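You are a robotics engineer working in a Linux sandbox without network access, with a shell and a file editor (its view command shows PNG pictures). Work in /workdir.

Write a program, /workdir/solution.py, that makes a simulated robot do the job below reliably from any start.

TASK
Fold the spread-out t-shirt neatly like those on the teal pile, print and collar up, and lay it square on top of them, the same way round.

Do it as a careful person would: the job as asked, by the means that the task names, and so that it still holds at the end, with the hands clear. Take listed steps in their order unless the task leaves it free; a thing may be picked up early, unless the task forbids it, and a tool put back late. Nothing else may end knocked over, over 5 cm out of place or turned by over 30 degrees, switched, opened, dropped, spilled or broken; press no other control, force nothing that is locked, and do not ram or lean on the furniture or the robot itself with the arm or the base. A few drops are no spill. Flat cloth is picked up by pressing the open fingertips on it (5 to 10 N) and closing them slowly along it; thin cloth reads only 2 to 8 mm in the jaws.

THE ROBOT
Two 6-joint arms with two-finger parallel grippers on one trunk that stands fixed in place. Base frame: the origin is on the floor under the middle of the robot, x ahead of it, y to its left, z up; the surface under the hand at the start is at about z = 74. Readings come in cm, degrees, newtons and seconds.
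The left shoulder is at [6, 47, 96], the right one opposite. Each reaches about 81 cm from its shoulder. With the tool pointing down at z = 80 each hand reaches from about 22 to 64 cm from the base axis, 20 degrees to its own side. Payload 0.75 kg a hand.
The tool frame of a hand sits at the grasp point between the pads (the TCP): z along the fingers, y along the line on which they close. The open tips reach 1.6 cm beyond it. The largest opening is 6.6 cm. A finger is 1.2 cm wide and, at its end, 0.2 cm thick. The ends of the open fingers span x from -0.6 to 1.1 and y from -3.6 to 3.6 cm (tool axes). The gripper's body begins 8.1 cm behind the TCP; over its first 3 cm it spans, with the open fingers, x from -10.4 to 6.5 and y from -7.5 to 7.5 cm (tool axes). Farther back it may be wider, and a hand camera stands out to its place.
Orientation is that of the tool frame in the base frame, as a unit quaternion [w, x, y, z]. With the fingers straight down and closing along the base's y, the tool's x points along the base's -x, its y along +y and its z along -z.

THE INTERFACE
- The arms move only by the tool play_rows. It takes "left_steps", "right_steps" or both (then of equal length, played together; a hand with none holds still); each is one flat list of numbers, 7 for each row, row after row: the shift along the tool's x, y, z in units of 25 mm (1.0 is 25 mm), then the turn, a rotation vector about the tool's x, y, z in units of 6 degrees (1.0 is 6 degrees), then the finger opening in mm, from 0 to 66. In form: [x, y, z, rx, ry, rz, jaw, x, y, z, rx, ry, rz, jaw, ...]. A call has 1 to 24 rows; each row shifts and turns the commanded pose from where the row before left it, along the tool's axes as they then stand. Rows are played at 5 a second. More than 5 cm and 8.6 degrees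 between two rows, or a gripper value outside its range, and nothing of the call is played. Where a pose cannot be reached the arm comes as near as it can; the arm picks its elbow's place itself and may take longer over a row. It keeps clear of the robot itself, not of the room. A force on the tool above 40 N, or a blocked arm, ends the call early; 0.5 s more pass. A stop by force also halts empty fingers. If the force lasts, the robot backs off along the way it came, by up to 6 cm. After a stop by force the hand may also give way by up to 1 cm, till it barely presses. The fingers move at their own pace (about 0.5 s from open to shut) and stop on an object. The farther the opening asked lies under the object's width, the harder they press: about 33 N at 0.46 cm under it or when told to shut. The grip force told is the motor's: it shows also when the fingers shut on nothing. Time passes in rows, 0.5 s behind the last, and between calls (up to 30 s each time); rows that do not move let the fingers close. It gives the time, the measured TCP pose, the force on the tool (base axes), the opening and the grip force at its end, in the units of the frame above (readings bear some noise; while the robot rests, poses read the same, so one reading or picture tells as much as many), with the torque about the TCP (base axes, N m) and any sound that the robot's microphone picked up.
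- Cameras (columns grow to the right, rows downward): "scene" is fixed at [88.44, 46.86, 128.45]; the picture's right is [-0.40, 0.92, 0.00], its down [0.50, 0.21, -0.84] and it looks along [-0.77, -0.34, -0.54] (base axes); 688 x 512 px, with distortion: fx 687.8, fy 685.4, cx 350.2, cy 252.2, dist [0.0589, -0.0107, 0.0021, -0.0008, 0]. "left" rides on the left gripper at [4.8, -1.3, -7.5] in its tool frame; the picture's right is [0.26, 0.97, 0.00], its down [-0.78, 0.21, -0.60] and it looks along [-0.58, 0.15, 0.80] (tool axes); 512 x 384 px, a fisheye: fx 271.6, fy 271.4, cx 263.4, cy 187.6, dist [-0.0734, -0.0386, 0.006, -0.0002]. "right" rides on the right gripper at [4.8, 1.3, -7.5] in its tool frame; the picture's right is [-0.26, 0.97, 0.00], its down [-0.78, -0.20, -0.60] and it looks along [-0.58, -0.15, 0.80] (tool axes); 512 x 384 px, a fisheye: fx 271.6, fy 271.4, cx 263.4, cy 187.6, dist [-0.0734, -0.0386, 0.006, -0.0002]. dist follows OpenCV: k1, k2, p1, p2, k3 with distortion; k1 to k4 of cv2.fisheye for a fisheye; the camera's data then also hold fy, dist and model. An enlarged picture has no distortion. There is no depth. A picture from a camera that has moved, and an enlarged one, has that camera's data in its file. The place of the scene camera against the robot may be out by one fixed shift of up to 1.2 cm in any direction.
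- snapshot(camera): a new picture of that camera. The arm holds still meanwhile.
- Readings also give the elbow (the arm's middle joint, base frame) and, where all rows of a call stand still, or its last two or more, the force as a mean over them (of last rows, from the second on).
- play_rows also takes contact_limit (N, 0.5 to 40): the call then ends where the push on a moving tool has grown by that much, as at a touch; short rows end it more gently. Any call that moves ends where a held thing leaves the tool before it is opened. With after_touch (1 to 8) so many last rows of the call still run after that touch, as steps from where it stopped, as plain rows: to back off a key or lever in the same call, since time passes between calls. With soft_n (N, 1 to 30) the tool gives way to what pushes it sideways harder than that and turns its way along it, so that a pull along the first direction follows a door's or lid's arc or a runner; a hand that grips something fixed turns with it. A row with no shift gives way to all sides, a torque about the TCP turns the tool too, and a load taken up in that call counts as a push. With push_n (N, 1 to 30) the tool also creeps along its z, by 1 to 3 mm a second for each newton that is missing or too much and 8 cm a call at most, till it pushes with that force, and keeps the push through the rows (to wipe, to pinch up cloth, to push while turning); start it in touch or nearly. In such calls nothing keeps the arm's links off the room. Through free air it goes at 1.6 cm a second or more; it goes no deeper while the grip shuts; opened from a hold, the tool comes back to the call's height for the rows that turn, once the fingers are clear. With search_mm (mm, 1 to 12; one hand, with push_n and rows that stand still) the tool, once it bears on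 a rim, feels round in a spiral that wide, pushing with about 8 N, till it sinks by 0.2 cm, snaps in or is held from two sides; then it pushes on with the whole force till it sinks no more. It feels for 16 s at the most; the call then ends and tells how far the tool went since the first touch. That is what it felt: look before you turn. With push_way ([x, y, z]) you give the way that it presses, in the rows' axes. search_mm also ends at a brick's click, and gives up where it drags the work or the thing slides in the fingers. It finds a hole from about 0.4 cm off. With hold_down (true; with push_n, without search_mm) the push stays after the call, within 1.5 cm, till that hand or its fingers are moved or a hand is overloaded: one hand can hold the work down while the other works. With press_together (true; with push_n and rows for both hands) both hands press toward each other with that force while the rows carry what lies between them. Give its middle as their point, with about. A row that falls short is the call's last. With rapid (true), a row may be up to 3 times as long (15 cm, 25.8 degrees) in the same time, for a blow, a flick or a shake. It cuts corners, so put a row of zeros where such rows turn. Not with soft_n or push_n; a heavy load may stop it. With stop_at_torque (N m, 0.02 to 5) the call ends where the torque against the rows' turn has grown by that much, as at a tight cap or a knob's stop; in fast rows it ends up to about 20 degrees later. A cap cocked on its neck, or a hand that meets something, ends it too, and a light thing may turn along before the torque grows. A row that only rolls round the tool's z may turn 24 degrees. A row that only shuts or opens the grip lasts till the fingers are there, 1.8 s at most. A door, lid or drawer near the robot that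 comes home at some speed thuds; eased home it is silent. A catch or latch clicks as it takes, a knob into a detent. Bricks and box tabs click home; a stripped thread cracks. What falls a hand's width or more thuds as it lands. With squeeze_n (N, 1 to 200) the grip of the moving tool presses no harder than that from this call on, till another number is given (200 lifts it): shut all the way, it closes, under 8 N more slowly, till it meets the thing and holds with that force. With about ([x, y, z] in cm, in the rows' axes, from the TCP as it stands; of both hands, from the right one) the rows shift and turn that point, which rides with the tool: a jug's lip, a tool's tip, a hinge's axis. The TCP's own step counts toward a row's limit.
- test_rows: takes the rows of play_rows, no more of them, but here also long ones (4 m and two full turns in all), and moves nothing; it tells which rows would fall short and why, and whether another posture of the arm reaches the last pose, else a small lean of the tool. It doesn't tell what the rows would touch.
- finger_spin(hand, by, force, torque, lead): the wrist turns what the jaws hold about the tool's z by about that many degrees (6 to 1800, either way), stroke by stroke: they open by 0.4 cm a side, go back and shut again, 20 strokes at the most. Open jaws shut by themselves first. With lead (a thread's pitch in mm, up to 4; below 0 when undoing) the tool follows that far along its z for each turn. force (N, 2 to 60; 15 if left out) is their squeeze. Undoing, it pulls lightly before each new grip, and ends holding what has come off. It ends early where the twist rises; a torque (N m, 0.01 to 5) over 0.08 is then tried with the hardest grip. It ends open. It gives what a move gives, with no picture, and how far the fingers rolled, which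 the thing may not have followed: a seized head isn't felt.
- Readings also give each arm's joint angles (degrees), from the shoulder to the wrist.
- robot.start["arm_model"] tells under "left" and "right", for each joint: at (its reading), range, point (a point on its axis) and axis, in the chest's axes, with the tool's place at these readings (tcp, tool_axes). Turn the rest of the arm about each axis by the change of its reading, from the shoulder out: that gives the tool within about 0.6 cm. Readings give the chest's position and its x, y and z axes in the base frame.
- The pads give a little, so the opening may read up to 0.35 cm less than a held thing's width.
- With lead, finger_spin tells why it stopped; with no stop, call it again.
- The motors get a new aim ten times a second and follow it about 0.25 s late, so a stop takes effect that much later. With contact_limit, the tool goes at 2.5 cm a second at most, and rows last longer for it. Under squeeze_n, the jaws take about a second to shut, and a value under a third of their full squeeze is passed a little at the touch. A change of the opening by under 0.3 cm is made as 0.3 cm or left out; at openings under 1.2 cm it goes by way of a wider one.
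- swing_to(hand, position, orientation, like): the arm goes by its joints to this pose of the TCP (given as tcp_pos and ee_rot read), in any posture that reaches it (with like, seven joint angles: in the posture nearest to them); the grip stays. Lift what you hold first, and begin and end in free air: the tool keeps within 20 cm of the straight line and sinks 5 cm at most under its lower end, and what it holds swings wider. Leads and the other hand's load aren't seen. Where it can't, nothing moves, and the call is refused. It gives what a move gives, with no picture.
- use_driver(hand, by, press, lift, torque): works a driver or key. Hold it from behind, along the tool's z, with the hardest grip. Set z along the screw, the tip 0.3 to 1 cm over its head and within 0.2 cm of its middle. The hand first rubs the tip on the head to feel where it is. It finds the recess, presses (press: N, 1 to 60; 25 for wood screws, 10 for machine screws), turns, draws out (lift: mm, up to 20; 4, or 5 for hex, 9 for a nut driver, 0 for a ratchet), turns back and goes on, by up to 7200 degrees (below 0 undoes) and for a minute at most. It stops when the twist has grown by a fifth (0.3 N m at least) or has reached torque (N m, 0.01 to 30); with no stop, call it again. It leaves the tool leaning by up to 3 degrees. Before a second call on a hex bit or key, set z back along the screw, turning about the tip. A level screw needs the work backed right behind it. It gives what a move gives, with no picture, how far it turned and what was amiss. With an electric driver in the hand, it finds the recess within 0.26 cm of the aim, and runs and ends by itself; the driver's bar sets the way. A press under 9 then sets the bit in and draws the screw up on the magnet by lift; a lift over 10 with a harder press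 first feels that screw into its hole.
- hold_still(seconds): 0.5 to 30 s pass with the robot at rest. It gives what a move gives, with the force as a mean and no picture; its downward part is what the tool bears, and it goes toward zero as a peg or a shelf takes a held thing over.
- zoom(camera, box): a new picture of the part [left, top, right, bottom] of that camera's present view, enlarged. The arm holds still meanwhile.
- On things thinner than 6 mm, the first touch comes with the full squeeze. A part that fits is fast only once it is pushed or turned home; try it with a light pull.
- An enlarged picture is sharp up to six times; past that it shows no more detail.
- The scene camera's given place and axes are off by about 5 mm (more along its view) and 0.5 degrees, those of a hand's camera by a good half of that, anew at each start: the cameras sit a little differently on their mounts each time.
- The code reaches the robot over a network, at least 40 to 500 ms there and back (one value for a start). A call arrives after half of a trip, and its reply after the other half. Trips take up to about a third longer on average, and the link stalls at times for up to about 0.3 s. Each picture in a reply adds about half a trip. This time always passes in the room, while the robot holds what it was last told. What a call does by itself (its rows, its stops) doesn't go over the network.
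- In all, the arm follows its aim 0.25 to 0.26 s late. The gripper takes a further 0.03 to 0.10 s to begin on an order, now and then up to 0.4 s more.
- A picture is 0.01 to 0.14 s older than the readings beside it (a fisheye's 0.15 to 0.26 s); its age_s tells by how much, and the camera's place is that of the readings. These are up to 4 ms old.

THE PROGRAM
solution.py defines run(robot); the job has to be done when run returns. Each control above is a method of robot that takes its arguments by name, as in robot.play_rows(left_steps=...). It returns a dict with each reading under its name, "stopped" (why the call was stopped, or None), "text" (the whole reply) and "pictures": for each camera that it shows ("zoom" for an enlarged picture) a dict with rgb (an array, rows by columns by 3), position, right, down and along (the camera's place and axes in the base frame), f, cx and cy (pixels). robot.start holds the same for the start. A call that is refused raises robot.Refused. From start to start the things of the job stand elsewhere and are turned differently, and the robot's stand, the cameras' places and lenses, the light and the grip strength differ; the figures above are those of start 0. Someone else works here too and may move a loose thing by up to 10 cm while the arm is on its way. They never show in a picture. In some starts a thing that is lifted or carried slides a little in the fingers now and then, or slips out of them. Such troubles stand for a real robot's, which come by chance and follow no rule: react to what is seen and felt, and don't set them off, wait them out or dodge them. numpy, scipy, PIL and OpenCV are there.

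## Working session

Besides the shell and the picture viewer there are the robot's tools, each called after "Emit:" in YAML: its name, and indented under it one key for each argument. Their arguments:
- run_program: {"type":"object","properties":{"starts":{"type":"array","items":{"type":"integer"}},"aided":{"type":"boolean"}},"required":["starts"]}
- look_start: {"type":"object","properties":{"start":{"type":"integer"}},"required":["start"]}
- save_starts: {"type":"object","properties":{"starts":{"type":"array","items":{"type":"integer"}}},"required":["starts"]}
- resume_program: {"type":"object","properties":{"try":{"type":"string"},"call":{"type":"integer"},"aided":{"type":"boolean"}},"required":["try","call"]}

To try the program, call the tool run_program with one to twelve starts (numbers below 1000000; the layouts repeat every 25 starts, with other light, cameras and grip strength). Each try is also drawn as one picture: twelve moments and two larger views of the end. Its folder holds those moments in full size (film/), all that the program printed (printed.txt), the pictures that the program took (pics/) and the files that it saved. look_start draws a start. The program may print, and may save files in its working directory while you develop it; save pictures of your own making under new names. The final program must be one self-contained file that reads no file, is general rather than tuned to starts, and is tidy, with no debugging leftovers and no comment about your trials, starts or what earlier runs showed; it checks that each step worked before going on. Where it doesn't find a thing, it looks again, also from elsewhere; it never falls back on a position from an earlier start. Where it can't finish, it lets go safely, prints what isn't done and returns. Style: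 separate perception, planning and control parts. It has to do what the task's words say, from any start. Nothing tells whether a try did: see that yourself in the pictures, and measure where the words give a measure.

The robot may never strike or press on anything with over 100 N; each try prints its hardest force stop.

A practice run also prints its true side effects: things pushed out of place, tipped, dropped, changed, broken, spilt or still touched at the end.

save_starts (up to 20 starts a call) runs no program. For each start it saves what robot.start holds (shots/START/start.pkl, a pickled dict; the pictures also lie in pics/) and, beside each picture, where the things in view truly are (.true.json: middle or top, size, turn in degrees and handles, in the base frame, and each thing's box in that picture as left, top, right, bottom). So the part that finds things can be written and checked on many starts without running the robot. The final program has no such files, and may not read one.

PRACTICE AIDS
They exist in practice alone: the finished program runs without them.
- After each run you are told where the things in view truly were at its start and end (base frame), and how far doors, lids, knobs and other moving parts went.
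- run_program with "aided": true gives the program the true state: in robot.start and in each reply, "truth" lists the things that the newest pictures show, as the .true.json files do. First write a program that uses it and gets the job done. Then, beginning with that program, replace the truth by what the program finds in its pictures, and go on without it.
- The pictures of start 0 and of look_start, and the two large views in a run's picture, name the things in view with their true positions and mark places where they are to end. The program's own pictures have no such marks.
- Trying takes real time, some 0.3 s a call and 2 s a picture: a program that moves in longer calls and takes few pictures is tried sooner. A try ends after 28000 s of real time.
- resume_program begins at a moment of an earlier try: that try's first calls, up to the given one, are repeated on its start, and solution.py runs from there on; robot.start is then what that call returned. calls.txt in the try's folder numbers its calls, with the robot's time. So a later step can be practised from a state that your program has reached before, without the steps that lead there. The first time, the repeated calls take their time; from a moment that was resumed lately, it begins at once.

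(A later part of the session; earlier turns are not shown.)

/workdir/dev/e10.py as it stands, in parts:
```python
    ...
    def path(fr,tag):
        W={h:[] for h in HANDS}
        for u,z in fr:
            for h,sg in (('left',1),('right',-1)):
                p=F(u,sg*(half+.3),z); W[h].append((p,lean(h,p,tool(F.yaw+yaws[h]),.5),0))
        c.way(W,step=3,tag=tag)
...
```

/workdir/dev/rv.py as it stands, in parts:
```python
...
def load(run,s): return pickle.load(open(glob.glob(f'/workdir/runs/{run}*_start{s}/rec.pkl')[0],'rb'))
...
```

View /workdir/pics/a.png

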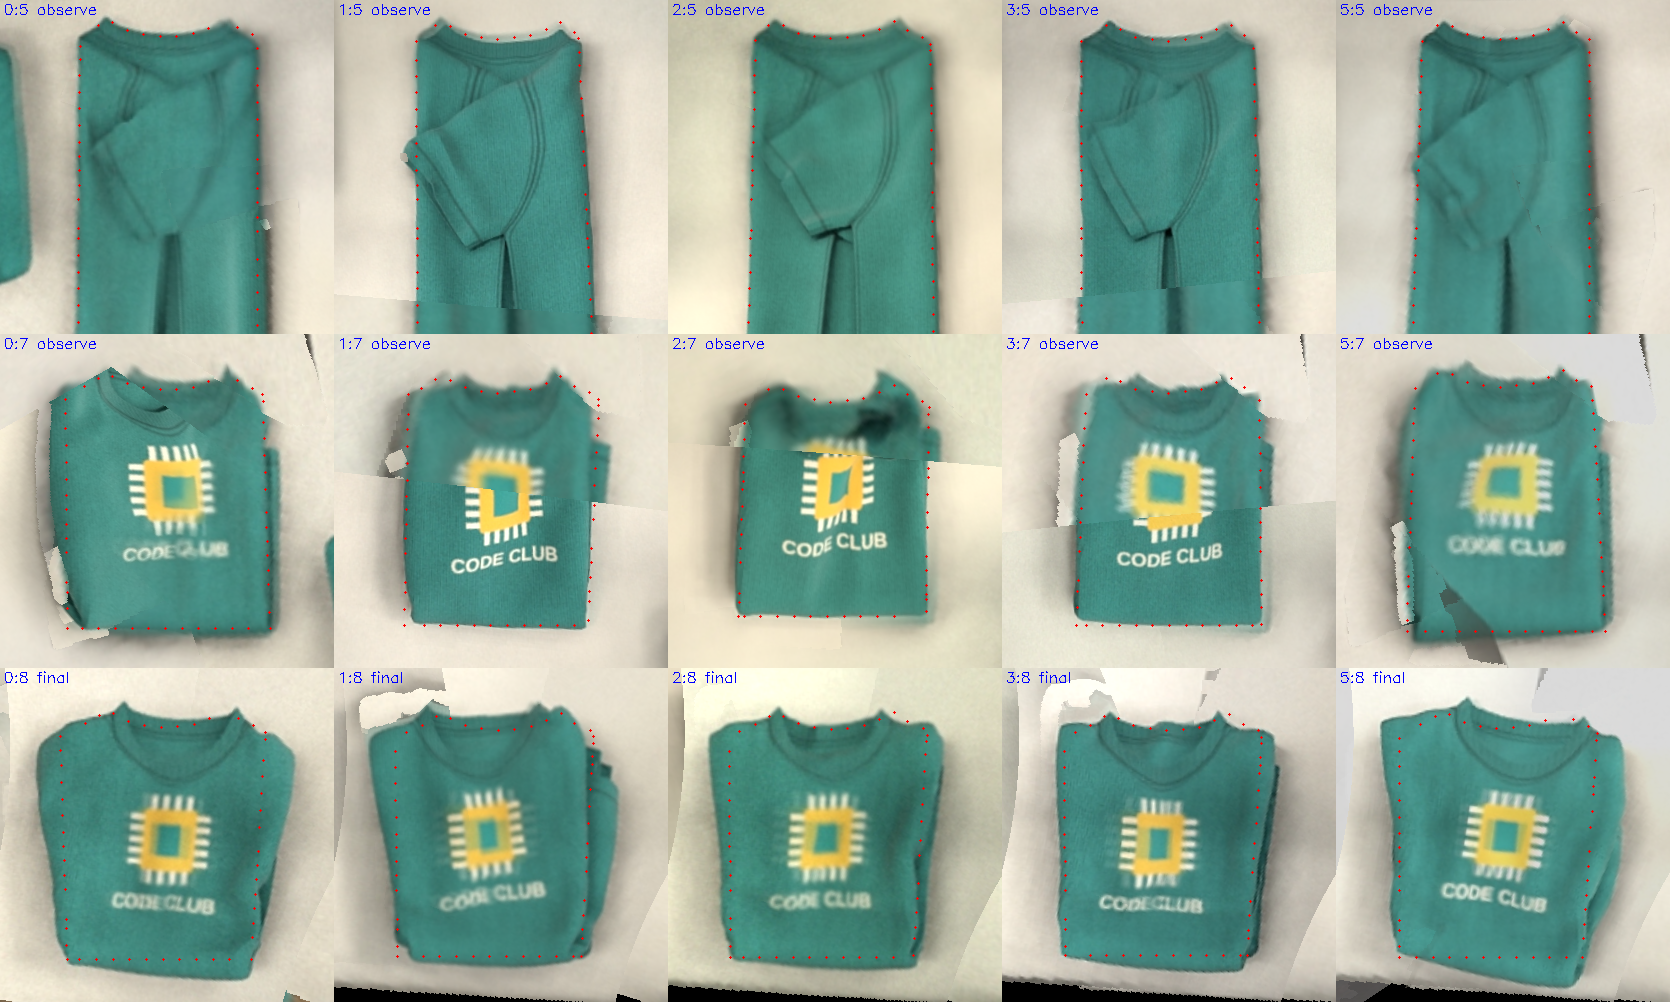

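View /workdir/pics/s.png

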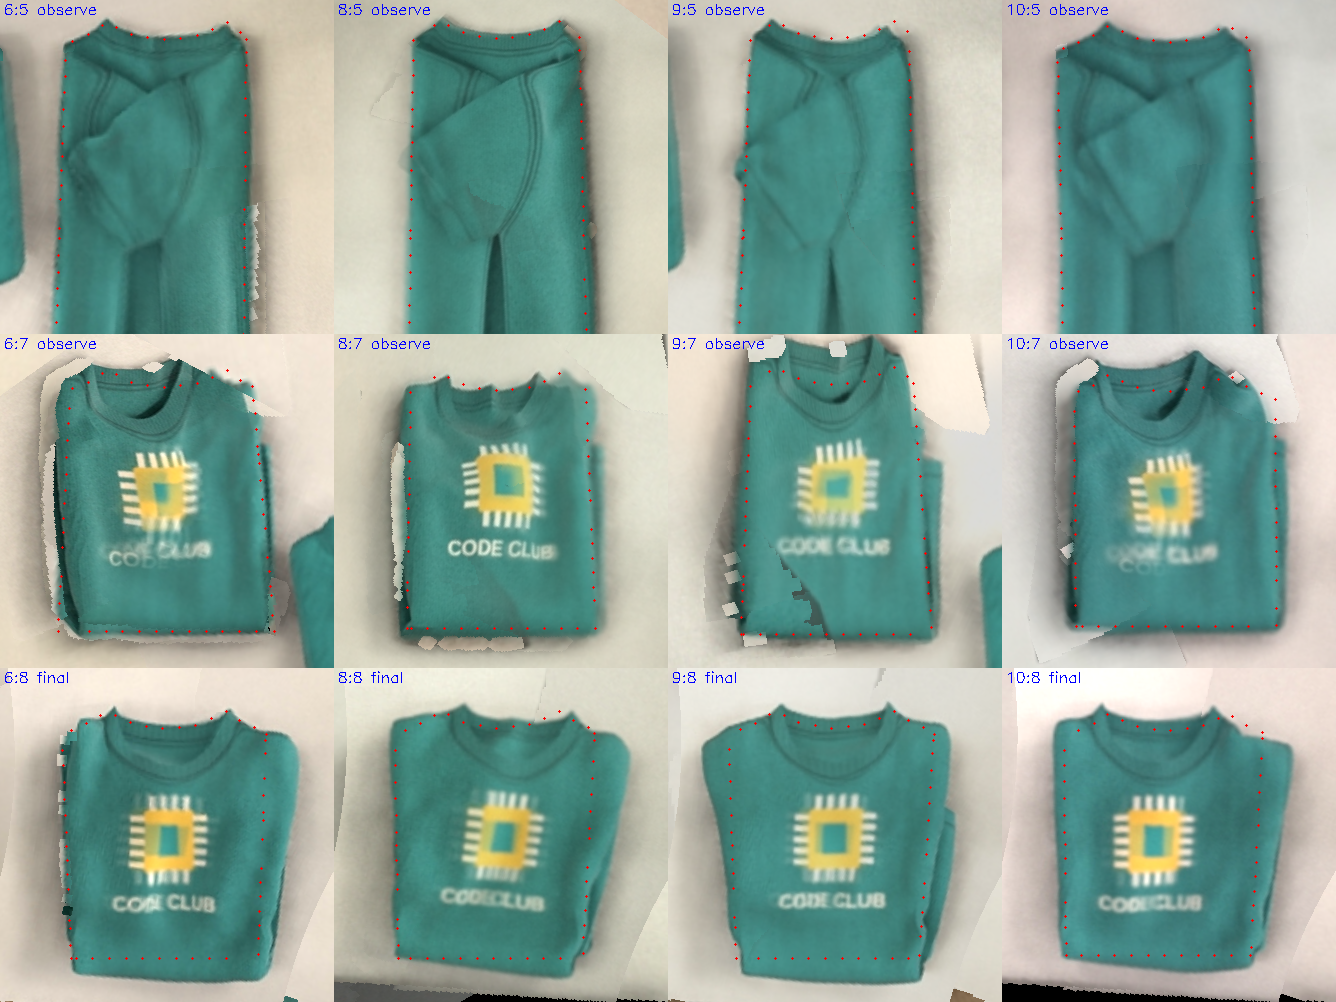

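```bash
cd /workdir; cat > dev/t7.py <<'EOF'
import sys; sys.path.insert(0,'/workdir/dev')
from rv import *
np.set_printoptions(linewidth=200,suppress=True,precision=1)
ims=[]
for s in (0,1,2,3,5,6,8,9,10):
    st,rec=load('019',s); S=rec['states']; f=[x for x in S if x[0]=='final'][0]; n=f[1]
    print('==',s)
    for name,i in (('strip',[x[1] for x in S if x[0]=='lifted'][0]-4),('lifted',[x[1] for x in S if x[0]=='lifted'][0]-1),('table',n-10),('hang',n-8),('hang',n-7),('pile',n-1)):
        T=rec['shots'][i][4]['shirt']; o=np.array(T['own_corners']); ne=np.array(T['neck'])
        print(f'  {name:6} hem gap {o[0,1]-o[1,1]:5.1f} sleeve cross {o[2,1]-o[3,1]:5.1f}  sleeves',(o[2]-ne),(o[3]-ne),'hem',o[0]-ne,o[1]-ne,'neck',ne)
    ims.append(cv2.imdecode(rec['shots'][n-7][2]['rgb'],1)[...,::-1])
cv2.imwrite('/workdir/pics/s.png',np.vstack([np.hstack([cv2.resize(i,(550,410)) for i in ims[k:k+3]]) for k in (0,3,6)]))
EOF
python3 dev/t7.py; grep -B8 -A8 "stopped in row 7" runs/019_start4/log.txt | cut -c1-190 | head -40
```

```text
== 0
  strip  hem gap   2.4 sleeve cross  13.8  sleeves [8.9 7.8 1. ] [ 9.3 -6.   2.3] hem [42.8  1.6  1.5] [42.5 -0.8  1.6] neck [25.7 -0.7 74.2]
  lifted hem gap   2.4 sleeve cross  12.3  sleeves [ 6.   7.  -4.7] [ 7.  -5.3 -4.3] hem [ 31.3   0.5 -18.8] [ 31.   -1.9 -18.7] neck [25.2 -0.1 94.5]
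  table  hem gap   1.9 sleeve cross   8.0  sleeves [-8.2  7.7  1.6] [-10.3  -0.3   0.5] hem [-6.2  1.3  1.2] [-6.9 -0.6  1.2] neck [63.7 -1.2 74.2]
  hang   hem gap   3.3 sleeve cross  -1.8  sleeves [-1.6  2.4  3.2] [-0.7  4.2  1.4] hem [-1.6  0.3  4.2] [ 0.1 -3.   4. ] neck [ 51.6 -24.6  80.8]
  hang   hem gap   3.3 sleeve cross  -2.0  sleeves [-1.6  2.3  3.2] [-0.8  4.3  1.4] hem [-1.6  0.2  4.3] [ 0.1 -3.1  4. ] neck [ 51.6 -24.5  80.8]
  pile   hem gap   2.9 sleeve cross  -2.9  sleeves [-4.4  2.4  0.5] [-2.   5.3  0.1] hem [-5.6 -0.8  1. ] [-4.9 -3.7  0.8] neck [ 48.7 -23.5  78.3]
== 1
  strip  hem gap   1.3 sleeve cross  13.6  sleeves [9.1 5.7 1.8] [10.2 -7.9  2.1] hem [43.2  2.2  1.4] [42.1  0.9  1.5] neck [27.1 -1.1 74.2]
  lifted hem gap   1.1 sleeve cross  13.1  sleeves [ 6.8  5.6 -4.9] [ 7.6 -7.5 -4.9] hem [ 30.8   0.  -19.6] [ 29.7  -1.1 -19.5] neck [26.9 -0.2 95.2]
  table  hem gap   0.9 sleeve cross   7.4  sleeves [-9.1  6.7  0.5] [-11.1  -0.7   0.5] hem [-4.6  0.3  0.2] [-5.4 -0.6  0.4] neck [62.1 -0.5 75. ]
  hang   hem gap   2.7 sleeve cross   1.7  sleeves [-0.9  0.3  2.8] [-2.7 -1.4  7.5] hem [-3.6 -2.3  2.5] [-3.  -5.   2.8] neck [ 47.7 -26.   81.7]
  hang   hem gap   2.8 sleeve cross   1.7  sleeves [-0.8  0.3  2.9] [-2.7 -1.4  7.5] hem [-3.4 -2.2  2.5] [-3.1 -5.   2.7] neck [ 48.  -26.   81.7]
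  pile   hem gap   3.5 sleeve cross   1.7  sleeves [-2.7 -0.5  0.6] [-8.1 -2.2  0.8] hem [-4.7 -3.6  0.8] [-4.7 -7.1  0.6] neck [ 44.3 -25.8  78.4]
== 2
  strip  hem gap   3.4 sleeve cross  14.4  sleeves [10.2  8.   1.3] [ 9.6 -6.4  2. ] hem [42.   1.5  1.3] [43.2 -1.9  1.7] neck [26.1  0.4 74.2]
  lifted hem gap   3.3 sleeve cross  12.7  sleeves [ 7.1  6.9 -4.6] [ 7.3 -5.8 -3.6] hem [ 30.   -0.1 -17.4] [ 31.1  -3.4 -17. ] neck [25.7  1.  92.9]
  table  hem gap   2.5 sleeve cross   6.4  sleeves [-3.8  6.7 -1.5] [-5.   0.3 -2.8] hem [ 1.   1.3 -2.8] [ 2.4 -1.2 -2.4] neck [55.4  0.3 77.6]
  hang   hem gap   5.3 sleeve cross   2.2  sleeves [-0.5  2.3  3.3] [-2.3  0.1  7.4] hem [-1.8  1.6  3.6] [-1.  -3.7  2.9] neck [ 45.8 -27.8  80.3]
  hang   hem gap   5.2 sleeve cross   2.1  sleeves [-0.7  2.3  3.3] [-2.5  0.2  7.4] hem [-2.   1.6  3.6] [-1.2 -3.6  2.9] neck [ 46.1 -27.8  80.3]
  pile   hem gap   4.1 sleeve cross   3.3  sleeves [-4.3  2.7  1.5] [-8.  -0.6  0.2] hem [-5.4  1.2  1.4] [-3.4 -2.9  0.3] neck [ 43.3 -27.2  78.9]
== 3
  strip  hem gap   1.9 sleeve cross  13.2  sleeves [7.7 6.3 0.7] [ 8.3 -6.9  1.8] hem [43.   0.5  1.4] [42.  -1.4  1.6] neck [26.4 -0.9 74.2]
  lifted hem gap   2.0 sleeve cross  12.6  sleeves [ 5.4  6.  -3.6] [ 8.  -6.6 -2.9] hem [ 30.9  -1.  -17.2] [ 29.9  -3.  -17. ] neck [26.3 -0.4 92.8]
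  table  hem gap   1.6 sleeve cross   5.7  sleeves [-7.8  6.   0.8] [-11.1   0.3   0.5] hem [-4.7  0.4  0.1] [-5.6 -1.2  0.2] neck [62.1 -2.1 75.1]
  hang   hem gap   4.0 sleeve cross   1.9  sleeves [0.1 2.9 4.5] [-2.9  1.  10.3] hem [-2.2  1.   3.8] [-1.4 -3.   2.9] neck [ 47.7 -27.1  81.8]
  hang   hem gap   4.0 sleeve cross   2.0  sleeves [0.1 3.  4.5] [-2.9  1.  10.3] hem [-2.1  1.1  3.8] [-1.3 -2.9  2.9] neck [ 47.7 -27.1  81.8]
  pile   hem gap   3.8 sleeve cross   2.3  sleeves [-4.8  2.7  1.6] [-11.    0.4   0.8] hem [-4.3  0.3  0.2] [-3.7 -3.5 -0.1] neck [ 43.5 -26.9  79. ]
== 5
  strip  hem gap   1.7 sleeve cross  13.6  sleeves [9.9 6.  1.7] [10.2 -7.6  2.1] hem [42.4 -0.8  1.3] [42.7 -2.5  1.7] neck [26.4 -0.5 74.2]
  lifted hem gap   1.6 sleeve cross  12.3  sleeves [ 7.1  6.  -3.4] [ 8.3 -6.3 -4.1] hem [ 29.9  -0.9 -18.6] [ 30.1  -2.5 -18.1] neck [26.8 -0.1 94. ]
  table  hem gap   1.8 sleeve cross  10.8  sleeves [-8.7  8.2  0.5] [-9.6 -2.6  0.1] hem [-7.7  0.8  0.3] [-7.  -1.   0.2] neck [64.2 -1.8 74.8]
  hang   hem gap   6.1 sleeve cross   3.3  sleeves [-0.6  4.2  4. ] [-2.6  0.9  3.9] hem [-2.7  2.4  4.8] [-1.1 -3.7  5.5] neck [ 48.1 -29.4  82.2]
  hang   hem gap   6.1 sleeve cross   3.2  sleeves [-0.8  4.1  4. ] [-2.9  0.9  3.7] hem [-3.   2.4  4.7] [-1.4 -3.7  5.3] neck [ 48.9 -29.3  82.3]
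  pile   hem gap   6.0 sleeve cross   2.8  sleeves [-4.7  3.6  1.1] [-4.1  0.8 -0.3] hem [-6.2  1.   0.4] [-6.8 -5.   0.2] neck [ 43.8 -29.3  78.5]
== 6
  strip  hem gap   3.9 sleeve cross  13.1  sleeves [9.9 4.8 1.2] [ 9.9 -8.3  1.9] hem [42.8 -0.7  0.9] [42.7 -4.6  1.2] neck [25.9  0.  74.2]
  lifted hem gap   3.9 sleeve cross  11.1  sleeves [ 6.1  4.3 -4.6] [ 7.3 -6.8 -3.2] hem [ 31.1  -1.8 -18.8] [ 31.   -5.7 -18.5] neck [25.8  0.1 93.9]
  table  hem gap   3.9 sleeve cross   6.5  sleeves [-8.7  5.1  1.3] [-12.   -1.4   0.3] hem [-6.4  0.4  0.7] [-6.5 -3.5  0.7] neck [63.3 -2.3 74.2]
  hang   hem gap   7.0 sleeve cross   1.6  sleeves [-1.5 -0.7  4.3] [-4.6 -2.3  9.3] hem [-3.   0.3  5.1] [-1.9 -6.7  3.7] neck [ 53.6 -20.9  82.5]
  hang   hem gap   6.9 sleeve cross   1.7  sleeves [-1.3 -0.5  4.4] [-4.2 -2.2  9.4] hem [-2.8  0.4  5.1] [-1.2 -6.5  3.8] neck [ 53.1 -21.   82.4]
  pile   hem gap   5.5 sleeve cross   1.6  sleeves [-5.7 -0.3  2.3] [-8.5 -1.9  0.4] hem [-5.8 -0.4  0.7] [-5.2 -5.9  0.4] neck [ 48.1 -22.7  78.3]
== 8
  strip  hem gap   1.8 sleeve cross  13.8  sleeves [9.9 6.2 1.7] [ 9.2 -7.6  2. ] hem [42.3  0.   1.5] [42.6 -1.8  1.6] neck [26.3  1.3 74.2]
  lifted hem gap   1.9 sleeve cross  13.2  sleeves [ 7.2  5.8 -5.5] [ 7.4 -7.4 -5.2] hem [ 30.2  -1.7 -18.7] [ 30.5  -3.6 -18.6] neck [26.   2.  94.4]
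  table  hem gap   2.0 sleeve cross   9.1  sleeves [-9.3  7.5  1. ] [-11.8  -1.6   0.8] hem [-6.9  0.6  0. ] [-6.4 -1.4  0.6] neck [62.9 -0.1 74.9]
  hang   hem gap   6.6 sleeve cross   2.2  sleeves [-1.3  2.2  3.7] [-4.1  0.   8.1] hem [-3.4  2.   4.6] [-1.8 -4.6  4. ] neck [ 48.1 -28.5  81.2]
  hang   hem gap   6.6 sleeve cross   2.2  sleeves [-1.3  2.2  3.6] [-4.1  0.   8. ] hem [-3.3  2.   4.5] [-1.7 -4.6  3.9] neck [ 48.1 -28.5  81.3]
  pile   hem gap   6.5 sleeve cross   2.2  sleeves [-4.   2.2  1.4] [-7.7  0.  -0.1] hem [-5.8  1.7  0.2] [-4.8 -4.8 -0.1] neck [ 43.7 -28.7  78.8]
== 9
  strip  hem gap   3.2 sleeve cross  13.6  sleeves [10.3  5.6  1.4] [10.4 -8.   2.2] hem [42.3  1.3  2.3] [41.5 -1.9  2.5] neck [27.1  0.2 74.2]
  lifted hem gap   3.1 sleeve cross  12.8  sleeves [ 7.   5.  -4.5] [ 8.4 -7.8 -4.6] hem [ 29.4   0.4 -17.6] [ 28.7  -2.7 -17.4] neck [26.7  0.9 94.1]
  table  hem gap   1.7 sleeve cross  12.5  sleeves [-10.9   7.7   1.3] [-11.1  -4.8   0.6] hem [-7.7  0.9  0.8] [-8.1 -0.8  0.6] neck [63.7 -0.2 74.3]
  hang   hem gap   6.7 sleeve cross   3.8  sleeves [-1.1  2.   4. ] [-3.  -1.8  3.7] hem [-2.3  1.   4.9] [-1.  -5.7  5.3] neck [ 53.2 -21.2  81.7]
  hang   hem gap   6.8 sleeve cross   3.8  sleeves [-0.9  2.1  4. ] [-2.9 -1.7  3.8] hem [-2.1  1.1  4.9] [-0.9 -5.7  5.3] neck [ 52.9 -21.3  81.7]
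  pile   hem gap   7.1 sleeve cross   3.5  sleeves [-4.6  3.   1.1] [-3.7 -0.5  0. ] hem [-5.7  1.5  0.7] [-6.4 -5.6  0.4] neck [ 48.7 -22.5  78.3]
== 10
  strip  hem gap   4.3 sleeve cross  10.5  sleeves [9.1 3.  1.4] [ 9.3 -7.5  1.4] hem [42.9  0.2  1.5] [41.9 -4.1  1.7] neck [27.1 -0.8 74.2]
  lifted hem gap   4.3 sleeve cross   9.5  sleeves [ 5.   2.9 -4.7] [ 6.3 -6.6 -3.8] hem [ 31.1  -1.1 -18.4] [ 30.1  -5.4 -18.2] neck [26.8 -0.3 94.1]
  table  hem gap   3.7 sleeve cross  -0.4  sleeves [-7.6  4.1  1.2] [-8.9  4.5  0.7] hem [-4.4  0.4  1.2] [-6.1 -3.3  1.2] neck [63.8 -2.7 74.2]
  hang   hem gap   6.3 sleeve cross  -3.8  sleeves [-3.6 -1.9  2.8] [-4.2  1.9  8.1] hem [-3.9 -1.2  2.6] [-2.7 -7.5  2.3] neck [ 49.8 -24.7  83. ]
  hang   hem gap   6.3 sleeve cross  -3.9  sleeves [-3.6 -2.   2.8] [-4.3  1.9  8.1] hem [-3.9 -1.2  2.6] [-2.7 -7.5  2.3] neck [ 49.8 -24.7  83. ]
  pile   hem gap   6.7 sleeve cross  -4.1  sleeves [-3.9 -1.1  0.8] [-8.4  3.   0.8] hem [-3.7 -0.4  0.8] [-3.7 -7.1  0.5] neck [ 43.6 -26.3  78.3]
    l p=[58.2 24.1 74.6] dp=[-0.5  0.2 -0.3] tilt=2 F=[-0. -1.  2.] op=3.92 g=0.1 q=[22, 59, 0, 49, 1, 70, 105]
    r p=[46.9 -4.8 75.2] dp=[-0.5  0.4  0.3] tilt=2 F=[0. 1. 1.] op=4.0 g=0.0 q=[45, 64, 0, 41, 1, 74, -41]
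[67 t=83.7 real=344] press<pinch<grasp rows=14 
    l p=[57.9 23.9 74.6] dp=[-0.3  0.1 -0.1] tilt=2 F=[ 4. -2.  7.] op=0.22 g=34.0 q=[23, 59, 0, 51, 2, 69, 105]
    r p=[46.3 -4.9 75.2] dp=[-0.7  0.7  0.9] tilt=2 F=[4. 5. 7.] op=0.29 g=32.5 q=[46, 61, 0, 45, 1, 71, -41]
[68 t=84.6 real=353] pinch<grasp<fold_side rows=1 
    l p=[57.2 24.2 74.6] dp=[-0.6  0.2 -1.7] tilt=2 F=[ 7. -3. -2.] op=0.22 g=32.4 q=[23, 58, 0, 53, 1, 69, 105]
    r p=[46.  -5.4 75.4] dp=[-0.5 -0.3 -0.9] tilt=2 F=[-3. -2.  1.] op=0.29 g=33.1 q=[46, 61, 0, 45, 1, 73, -40]
[69 t=86.5 real=386] carry<fold_side<run rows=12 stopped in row 7 (left hand): the force on the tool passed its limit at 40 N (the readings are from after the stop); the commanded pose is no
    l p=[48.3 24.9 83.7] dp=[13.3 -1.2  5.4] tilt=2 F=[-4.  2.  0.] op=0.22 g=32.9 q=[26, 33, 0, 82, 1, 66, 109]
    r p=[42.7 -5.7 78.3] dp=[ 5.  -1.3  0. ] tilt=2 F=[-4. -4.  0.] op=0.29 g=32.8 q=[48, 53, 0, 55, 0, 72, -36]
    >> stopped in row 7 (left hand): the force on the tool passed its limit at 40 N (the readings are from after the stop); the commanded pose is now the measured one
[70 t=88.3 real=411] carry<fold_side<run rows=6 
    l p=[57.4 24.  74.8] dp=[ 0.3 -0.2  0.2] tilt=2 F=[-5.  4.  2.] op=0.22 g=32.5 q=[23, 58, 0, 51, 1, 70, 105]
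    r p=[46.3 -5.4 75.7] dp=[0.2 0.  0.3] tilt=1 F=[-1. -1.  2.] op=0.29 g=32.4 q=[46, 62, 0, 44, 1, 74, -40]
[71 t=89.5 real=420] let_go<carry<fold_side rows=3 
    l p=[57.1 24.2 79. ] dp=[-0.3  0.2 -1.7] tilt=3 F=[ 1. -0. -2.] op=4.03 g=0.1 q=[23, 55, 0, 48, 1, 78, 105]
    r p=[46.1 -5.6 79.8] dp=[-0.2 -0.2 -1.9] tilt=3 F=[-0. -0. -1.] op=3.96 g=0.0 q=[46, 60, 0, 39, 1, 82, -40]
[72 t=95.0 real=426] travel<look_from<observe rows=24 
    l p=[ 45.4  33.  105.4] dp=[ 0.4  0.  -0.6] tilt=2 F=[ 5. -2.  2.] op=6.59 g=0.0 q=[18, 12, 0, 72, 1, 95, -62]
```

View /workdir/pics/s.png

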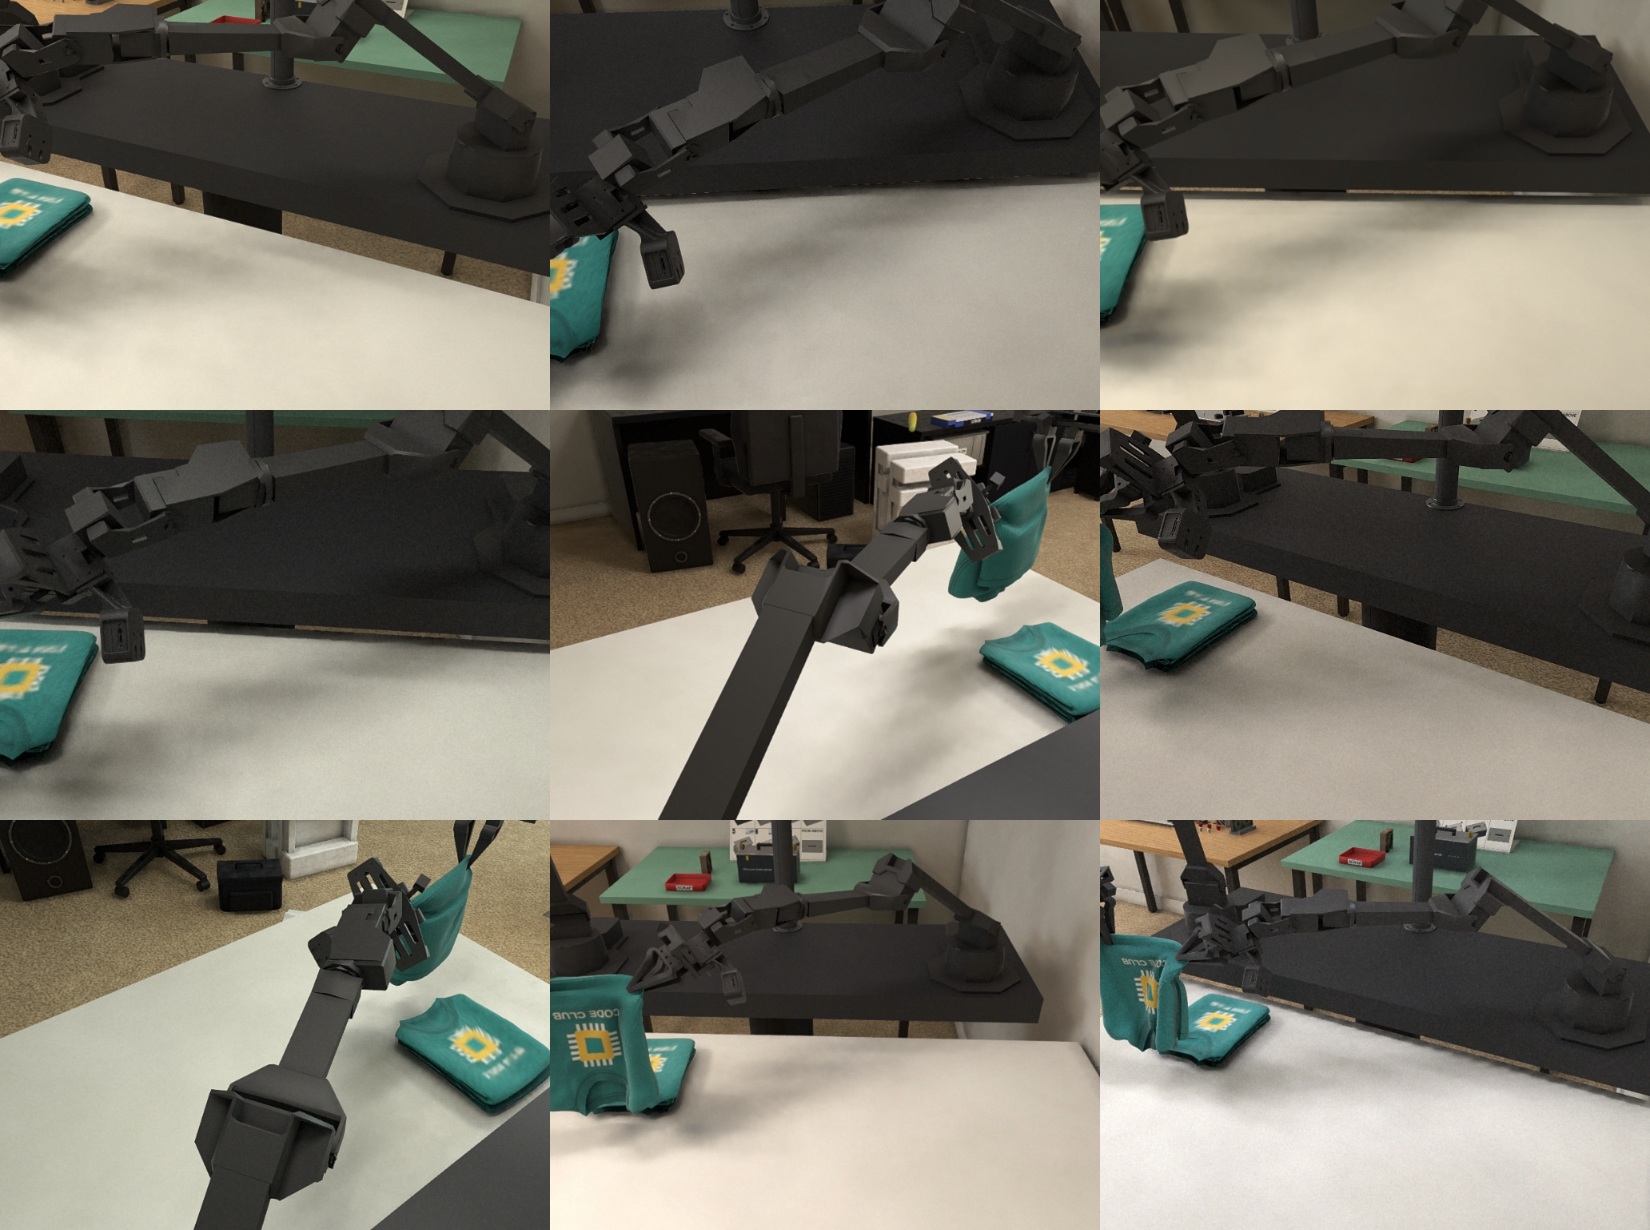

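```bash
cd /workdir; ls; cat mk.sh; wc -l src/*; cat src/a_head.py
```

```text
__pycache__
dev
main.py
mk.sh
pics
runs
shots
solution.py
src
src_018
start0
#!/bin/sh
# mk.sh [final | extra-file]
cd /workdir
cat src/a_head.py src/b_perception.py src/c_planning.py src/d_control.py src/e_job.py > main.py
if [ "$1" = final ]; then cp main.py solution.py; else cat main.py src/z_debug.py $1 > solution.py; fi
python3 -m pyflakes main.py 2>/dev/null; python3 -m py_compile solution.py; awk 'length>120{print FILENAME": "FNR": long"}' main.py
  151 src/a_head.py
  376 src/b_perception.py
  244 src/c_planning.py
  142 src/d_control.py
  148 src/e_job.py
   86 src/z_debug.py
 1147 total
"""Fold a spread-out t-shirt like those on the pile and lay it square on top of them.

Lengths are in cm, angles in degrees and jaw openings in mm. A hand's pose is that of its fingertips.
"""
import copy
import re
from collections import namedtuple

import cv2
import numpy as np
from scipy.ndimage import map_coordinates
from scipy.spatial.transform import Rotation

HANDS = ("left", "right")
TABLE = 74.0
UP = np.array([0.0, 0.0, 1.0])
LEFT, RIGHT = 1, -1
OPEN = 66

Pose = namedtuple("Pose", "tip rot jaw")


class Unfinished(Exception):
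    """The job cannot be taken further."""


# ---------------------------------------------------------------- geometry

def unit(vector):
    return np.asarray(vector, float) / max(np.linalg.norm(vector), 1e-9)


def heading(yaw):
    return np.array([np.cos(np.radians(yaw)), np.sin(np.radians(yaw)), 0.0])


def yaw_of(vector):
    return np.degrees(np.arctan2(vector[1], vector[0]))


def wrap(angle, period=360):
    return (angle + period / 2) % period - period / 2


def turn(degrees):
    """Rotation matrix of a rotation vector."""
    return Rotation.from_rotvec(np.radians(degrees)).as_matrix()


def turn_between(first, second):
    """Rotation vector, in the first one's axes, that leads to the second."""
    return np.degrees(Rotation.from_matrix(first.T @ second).as_rotvec())


def tool(yaw):
    """Fingers straight down, closing across the given heading."""
    return turn(UP * yaw) @ np.diag([-1.0, 1.0, -1.0])


def at_height(point, z):
    return np.array([point[0], point[1], z], float)


class Frame:
    """Axes on the table: u runs from hem to collar and v to the left of it."""

    def __init__(self, origin, yaw):
        self.origin, self.yaw = at_height(origin, 0), yaw
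        self.u, self.v = heading(yaw), heading(yaw + 90)

    def __call__(self, u, v, z=TABLE):
        return self.origin + u * self.u + v * self.v + z * UP

    def local(self, points):
        offset = np.asarray(points)[..., :2] - self.origin[:2]
        return np.stack([offset @ self.u[:2], offset @ self.v[:2]], -1)

    def toward(self, other, share, pivot=0):
        """The frame part of the way to another, turning about its point (pivot, 0)."""
        yaw = self.yaw + share * wrap(other.yaw - self.yaw)
        return Frame((1 - share) * self(pivot, 0) + share * other(pivot, 0) - pivot * heading(yaw), yaw)


# ---------------------------------------------------------------- arm model

SHOULDER = {"left": np.array([6.0, 47.0, 96.0]), "right": np.array([6.0, -47.0, 96.0])}
UPPER_ARM, FOREARM, WRIST_TO_TIP, TCP_TO_TIP = 30.6, 30.0, 21.6, 1.6


def bearing(hand, point):
    return yaw_of(point - SHOULDER[hand])


def elbow_and_wrist(hand, tip, rot):
    wrist = tip - WRIST_TO_TIP * rot[:, 2]
    span = wrist - SHOULDER[hand]
    length = np.linalg.norm(span)
    cosine = (UPPER_ARM ** 2 + length ** 2 - FOREARM ** 2) / (2 * UPPER_ARM * length)
    slope = np.arccos(span[2] / length) - np.arccos(min(cosine, 1))
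    return SHOULDER[hand] + UPPER_ARM * (heading(yaw_of(span)) * np.sin(slope) + UP * np.cos(slope)), wrist


def reachable(hand, tip, rot):
    """Whether shoulder and elbow stay short of their stops."""
    elbow, wrist = elbow_and_wrist(hand, tip, rot)
    return np.linalg.norm(wrist - SHOULDER[hand]) < 59.6 and elbow[2] - SHOULDER[hand][2] > 6.6


def lean(hand, tip, rot, axis=None, depth=0.0):
    """Lean the tool outward about a level axis as little as it takes to reach the tip and `depth` below it."""
    tangent = heading(bearing(hand, tip) - 90)
    axis = tangent if axis is None else axis * np.sign(axis @ tangent)
    for angle in range(60):
        leaning = turn(axis * angle) @ rot
        if reachable(hand, tip, leaning) and reachable(hand, tip - depth * UP, leaning):
            break
    return leaning


def tilt(rot):
    return np.degrees(np.arccos(np.clip(-rot[2, 2], -1, 1)))


def error_basis(hand, tip, rot, point):
    """Turn and shift of a point on the hand per degree of each joint's offset and per cm of the shoulder's."""
    shoulder = SHOULDER[hand]
    elbow, wrist = elbow_and_wrist(hand, tip, rot)
    forward = heading(bearing(hand, wrist))
    across, forearm = np.cross(UP, forward), unit(wrist - elbow)
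    joints = [(UP, shoulder), (across, shoulder), (forward, shoulder), (across, elbow),
              (forearm, wrist), (unit(np.cross(forearm, rot[:, 2])), wrist), (rot[:, 2], wrist)]
    columns = [np.r_[axis, np.radians(1) * np.cross(axis, point - centre)] for axis, centre in joints]
    return np.c_[np.array(columns).T, np.eye(6)[:, 3:]]


class Calibration:
    """How far the arms and the cameras truly lie from where they are read."""

    ARM = np.array([1, 1, .3, 1, 2, 2, 3, .3, .3, .3])
    MOUNT = np.array([.3, .3, .3, .25, .25, .25])
    SPREAD = {"left": np.r_[ARM, MOUNT], "right": np.r_[ARM, MOUNT], "scene": np.array([.5, .5, .5, 1, 1, 1])}

    def __init__(self):
        self.values = {camera: np.zeros(len(spread)) for camera, spread in self.SPREAD.items()}

    def shifted(self, hand, tip, rot, sign):
        """The true pose of a read one (sign 1), or the reading of a true one (sign -1)."""
        error = sign * error_basis(hand, tip, rot, tip) @ self.values[hand][:len(self.ARM)]
        return tip + error[3:], turn(error[:3]) @ rot
```

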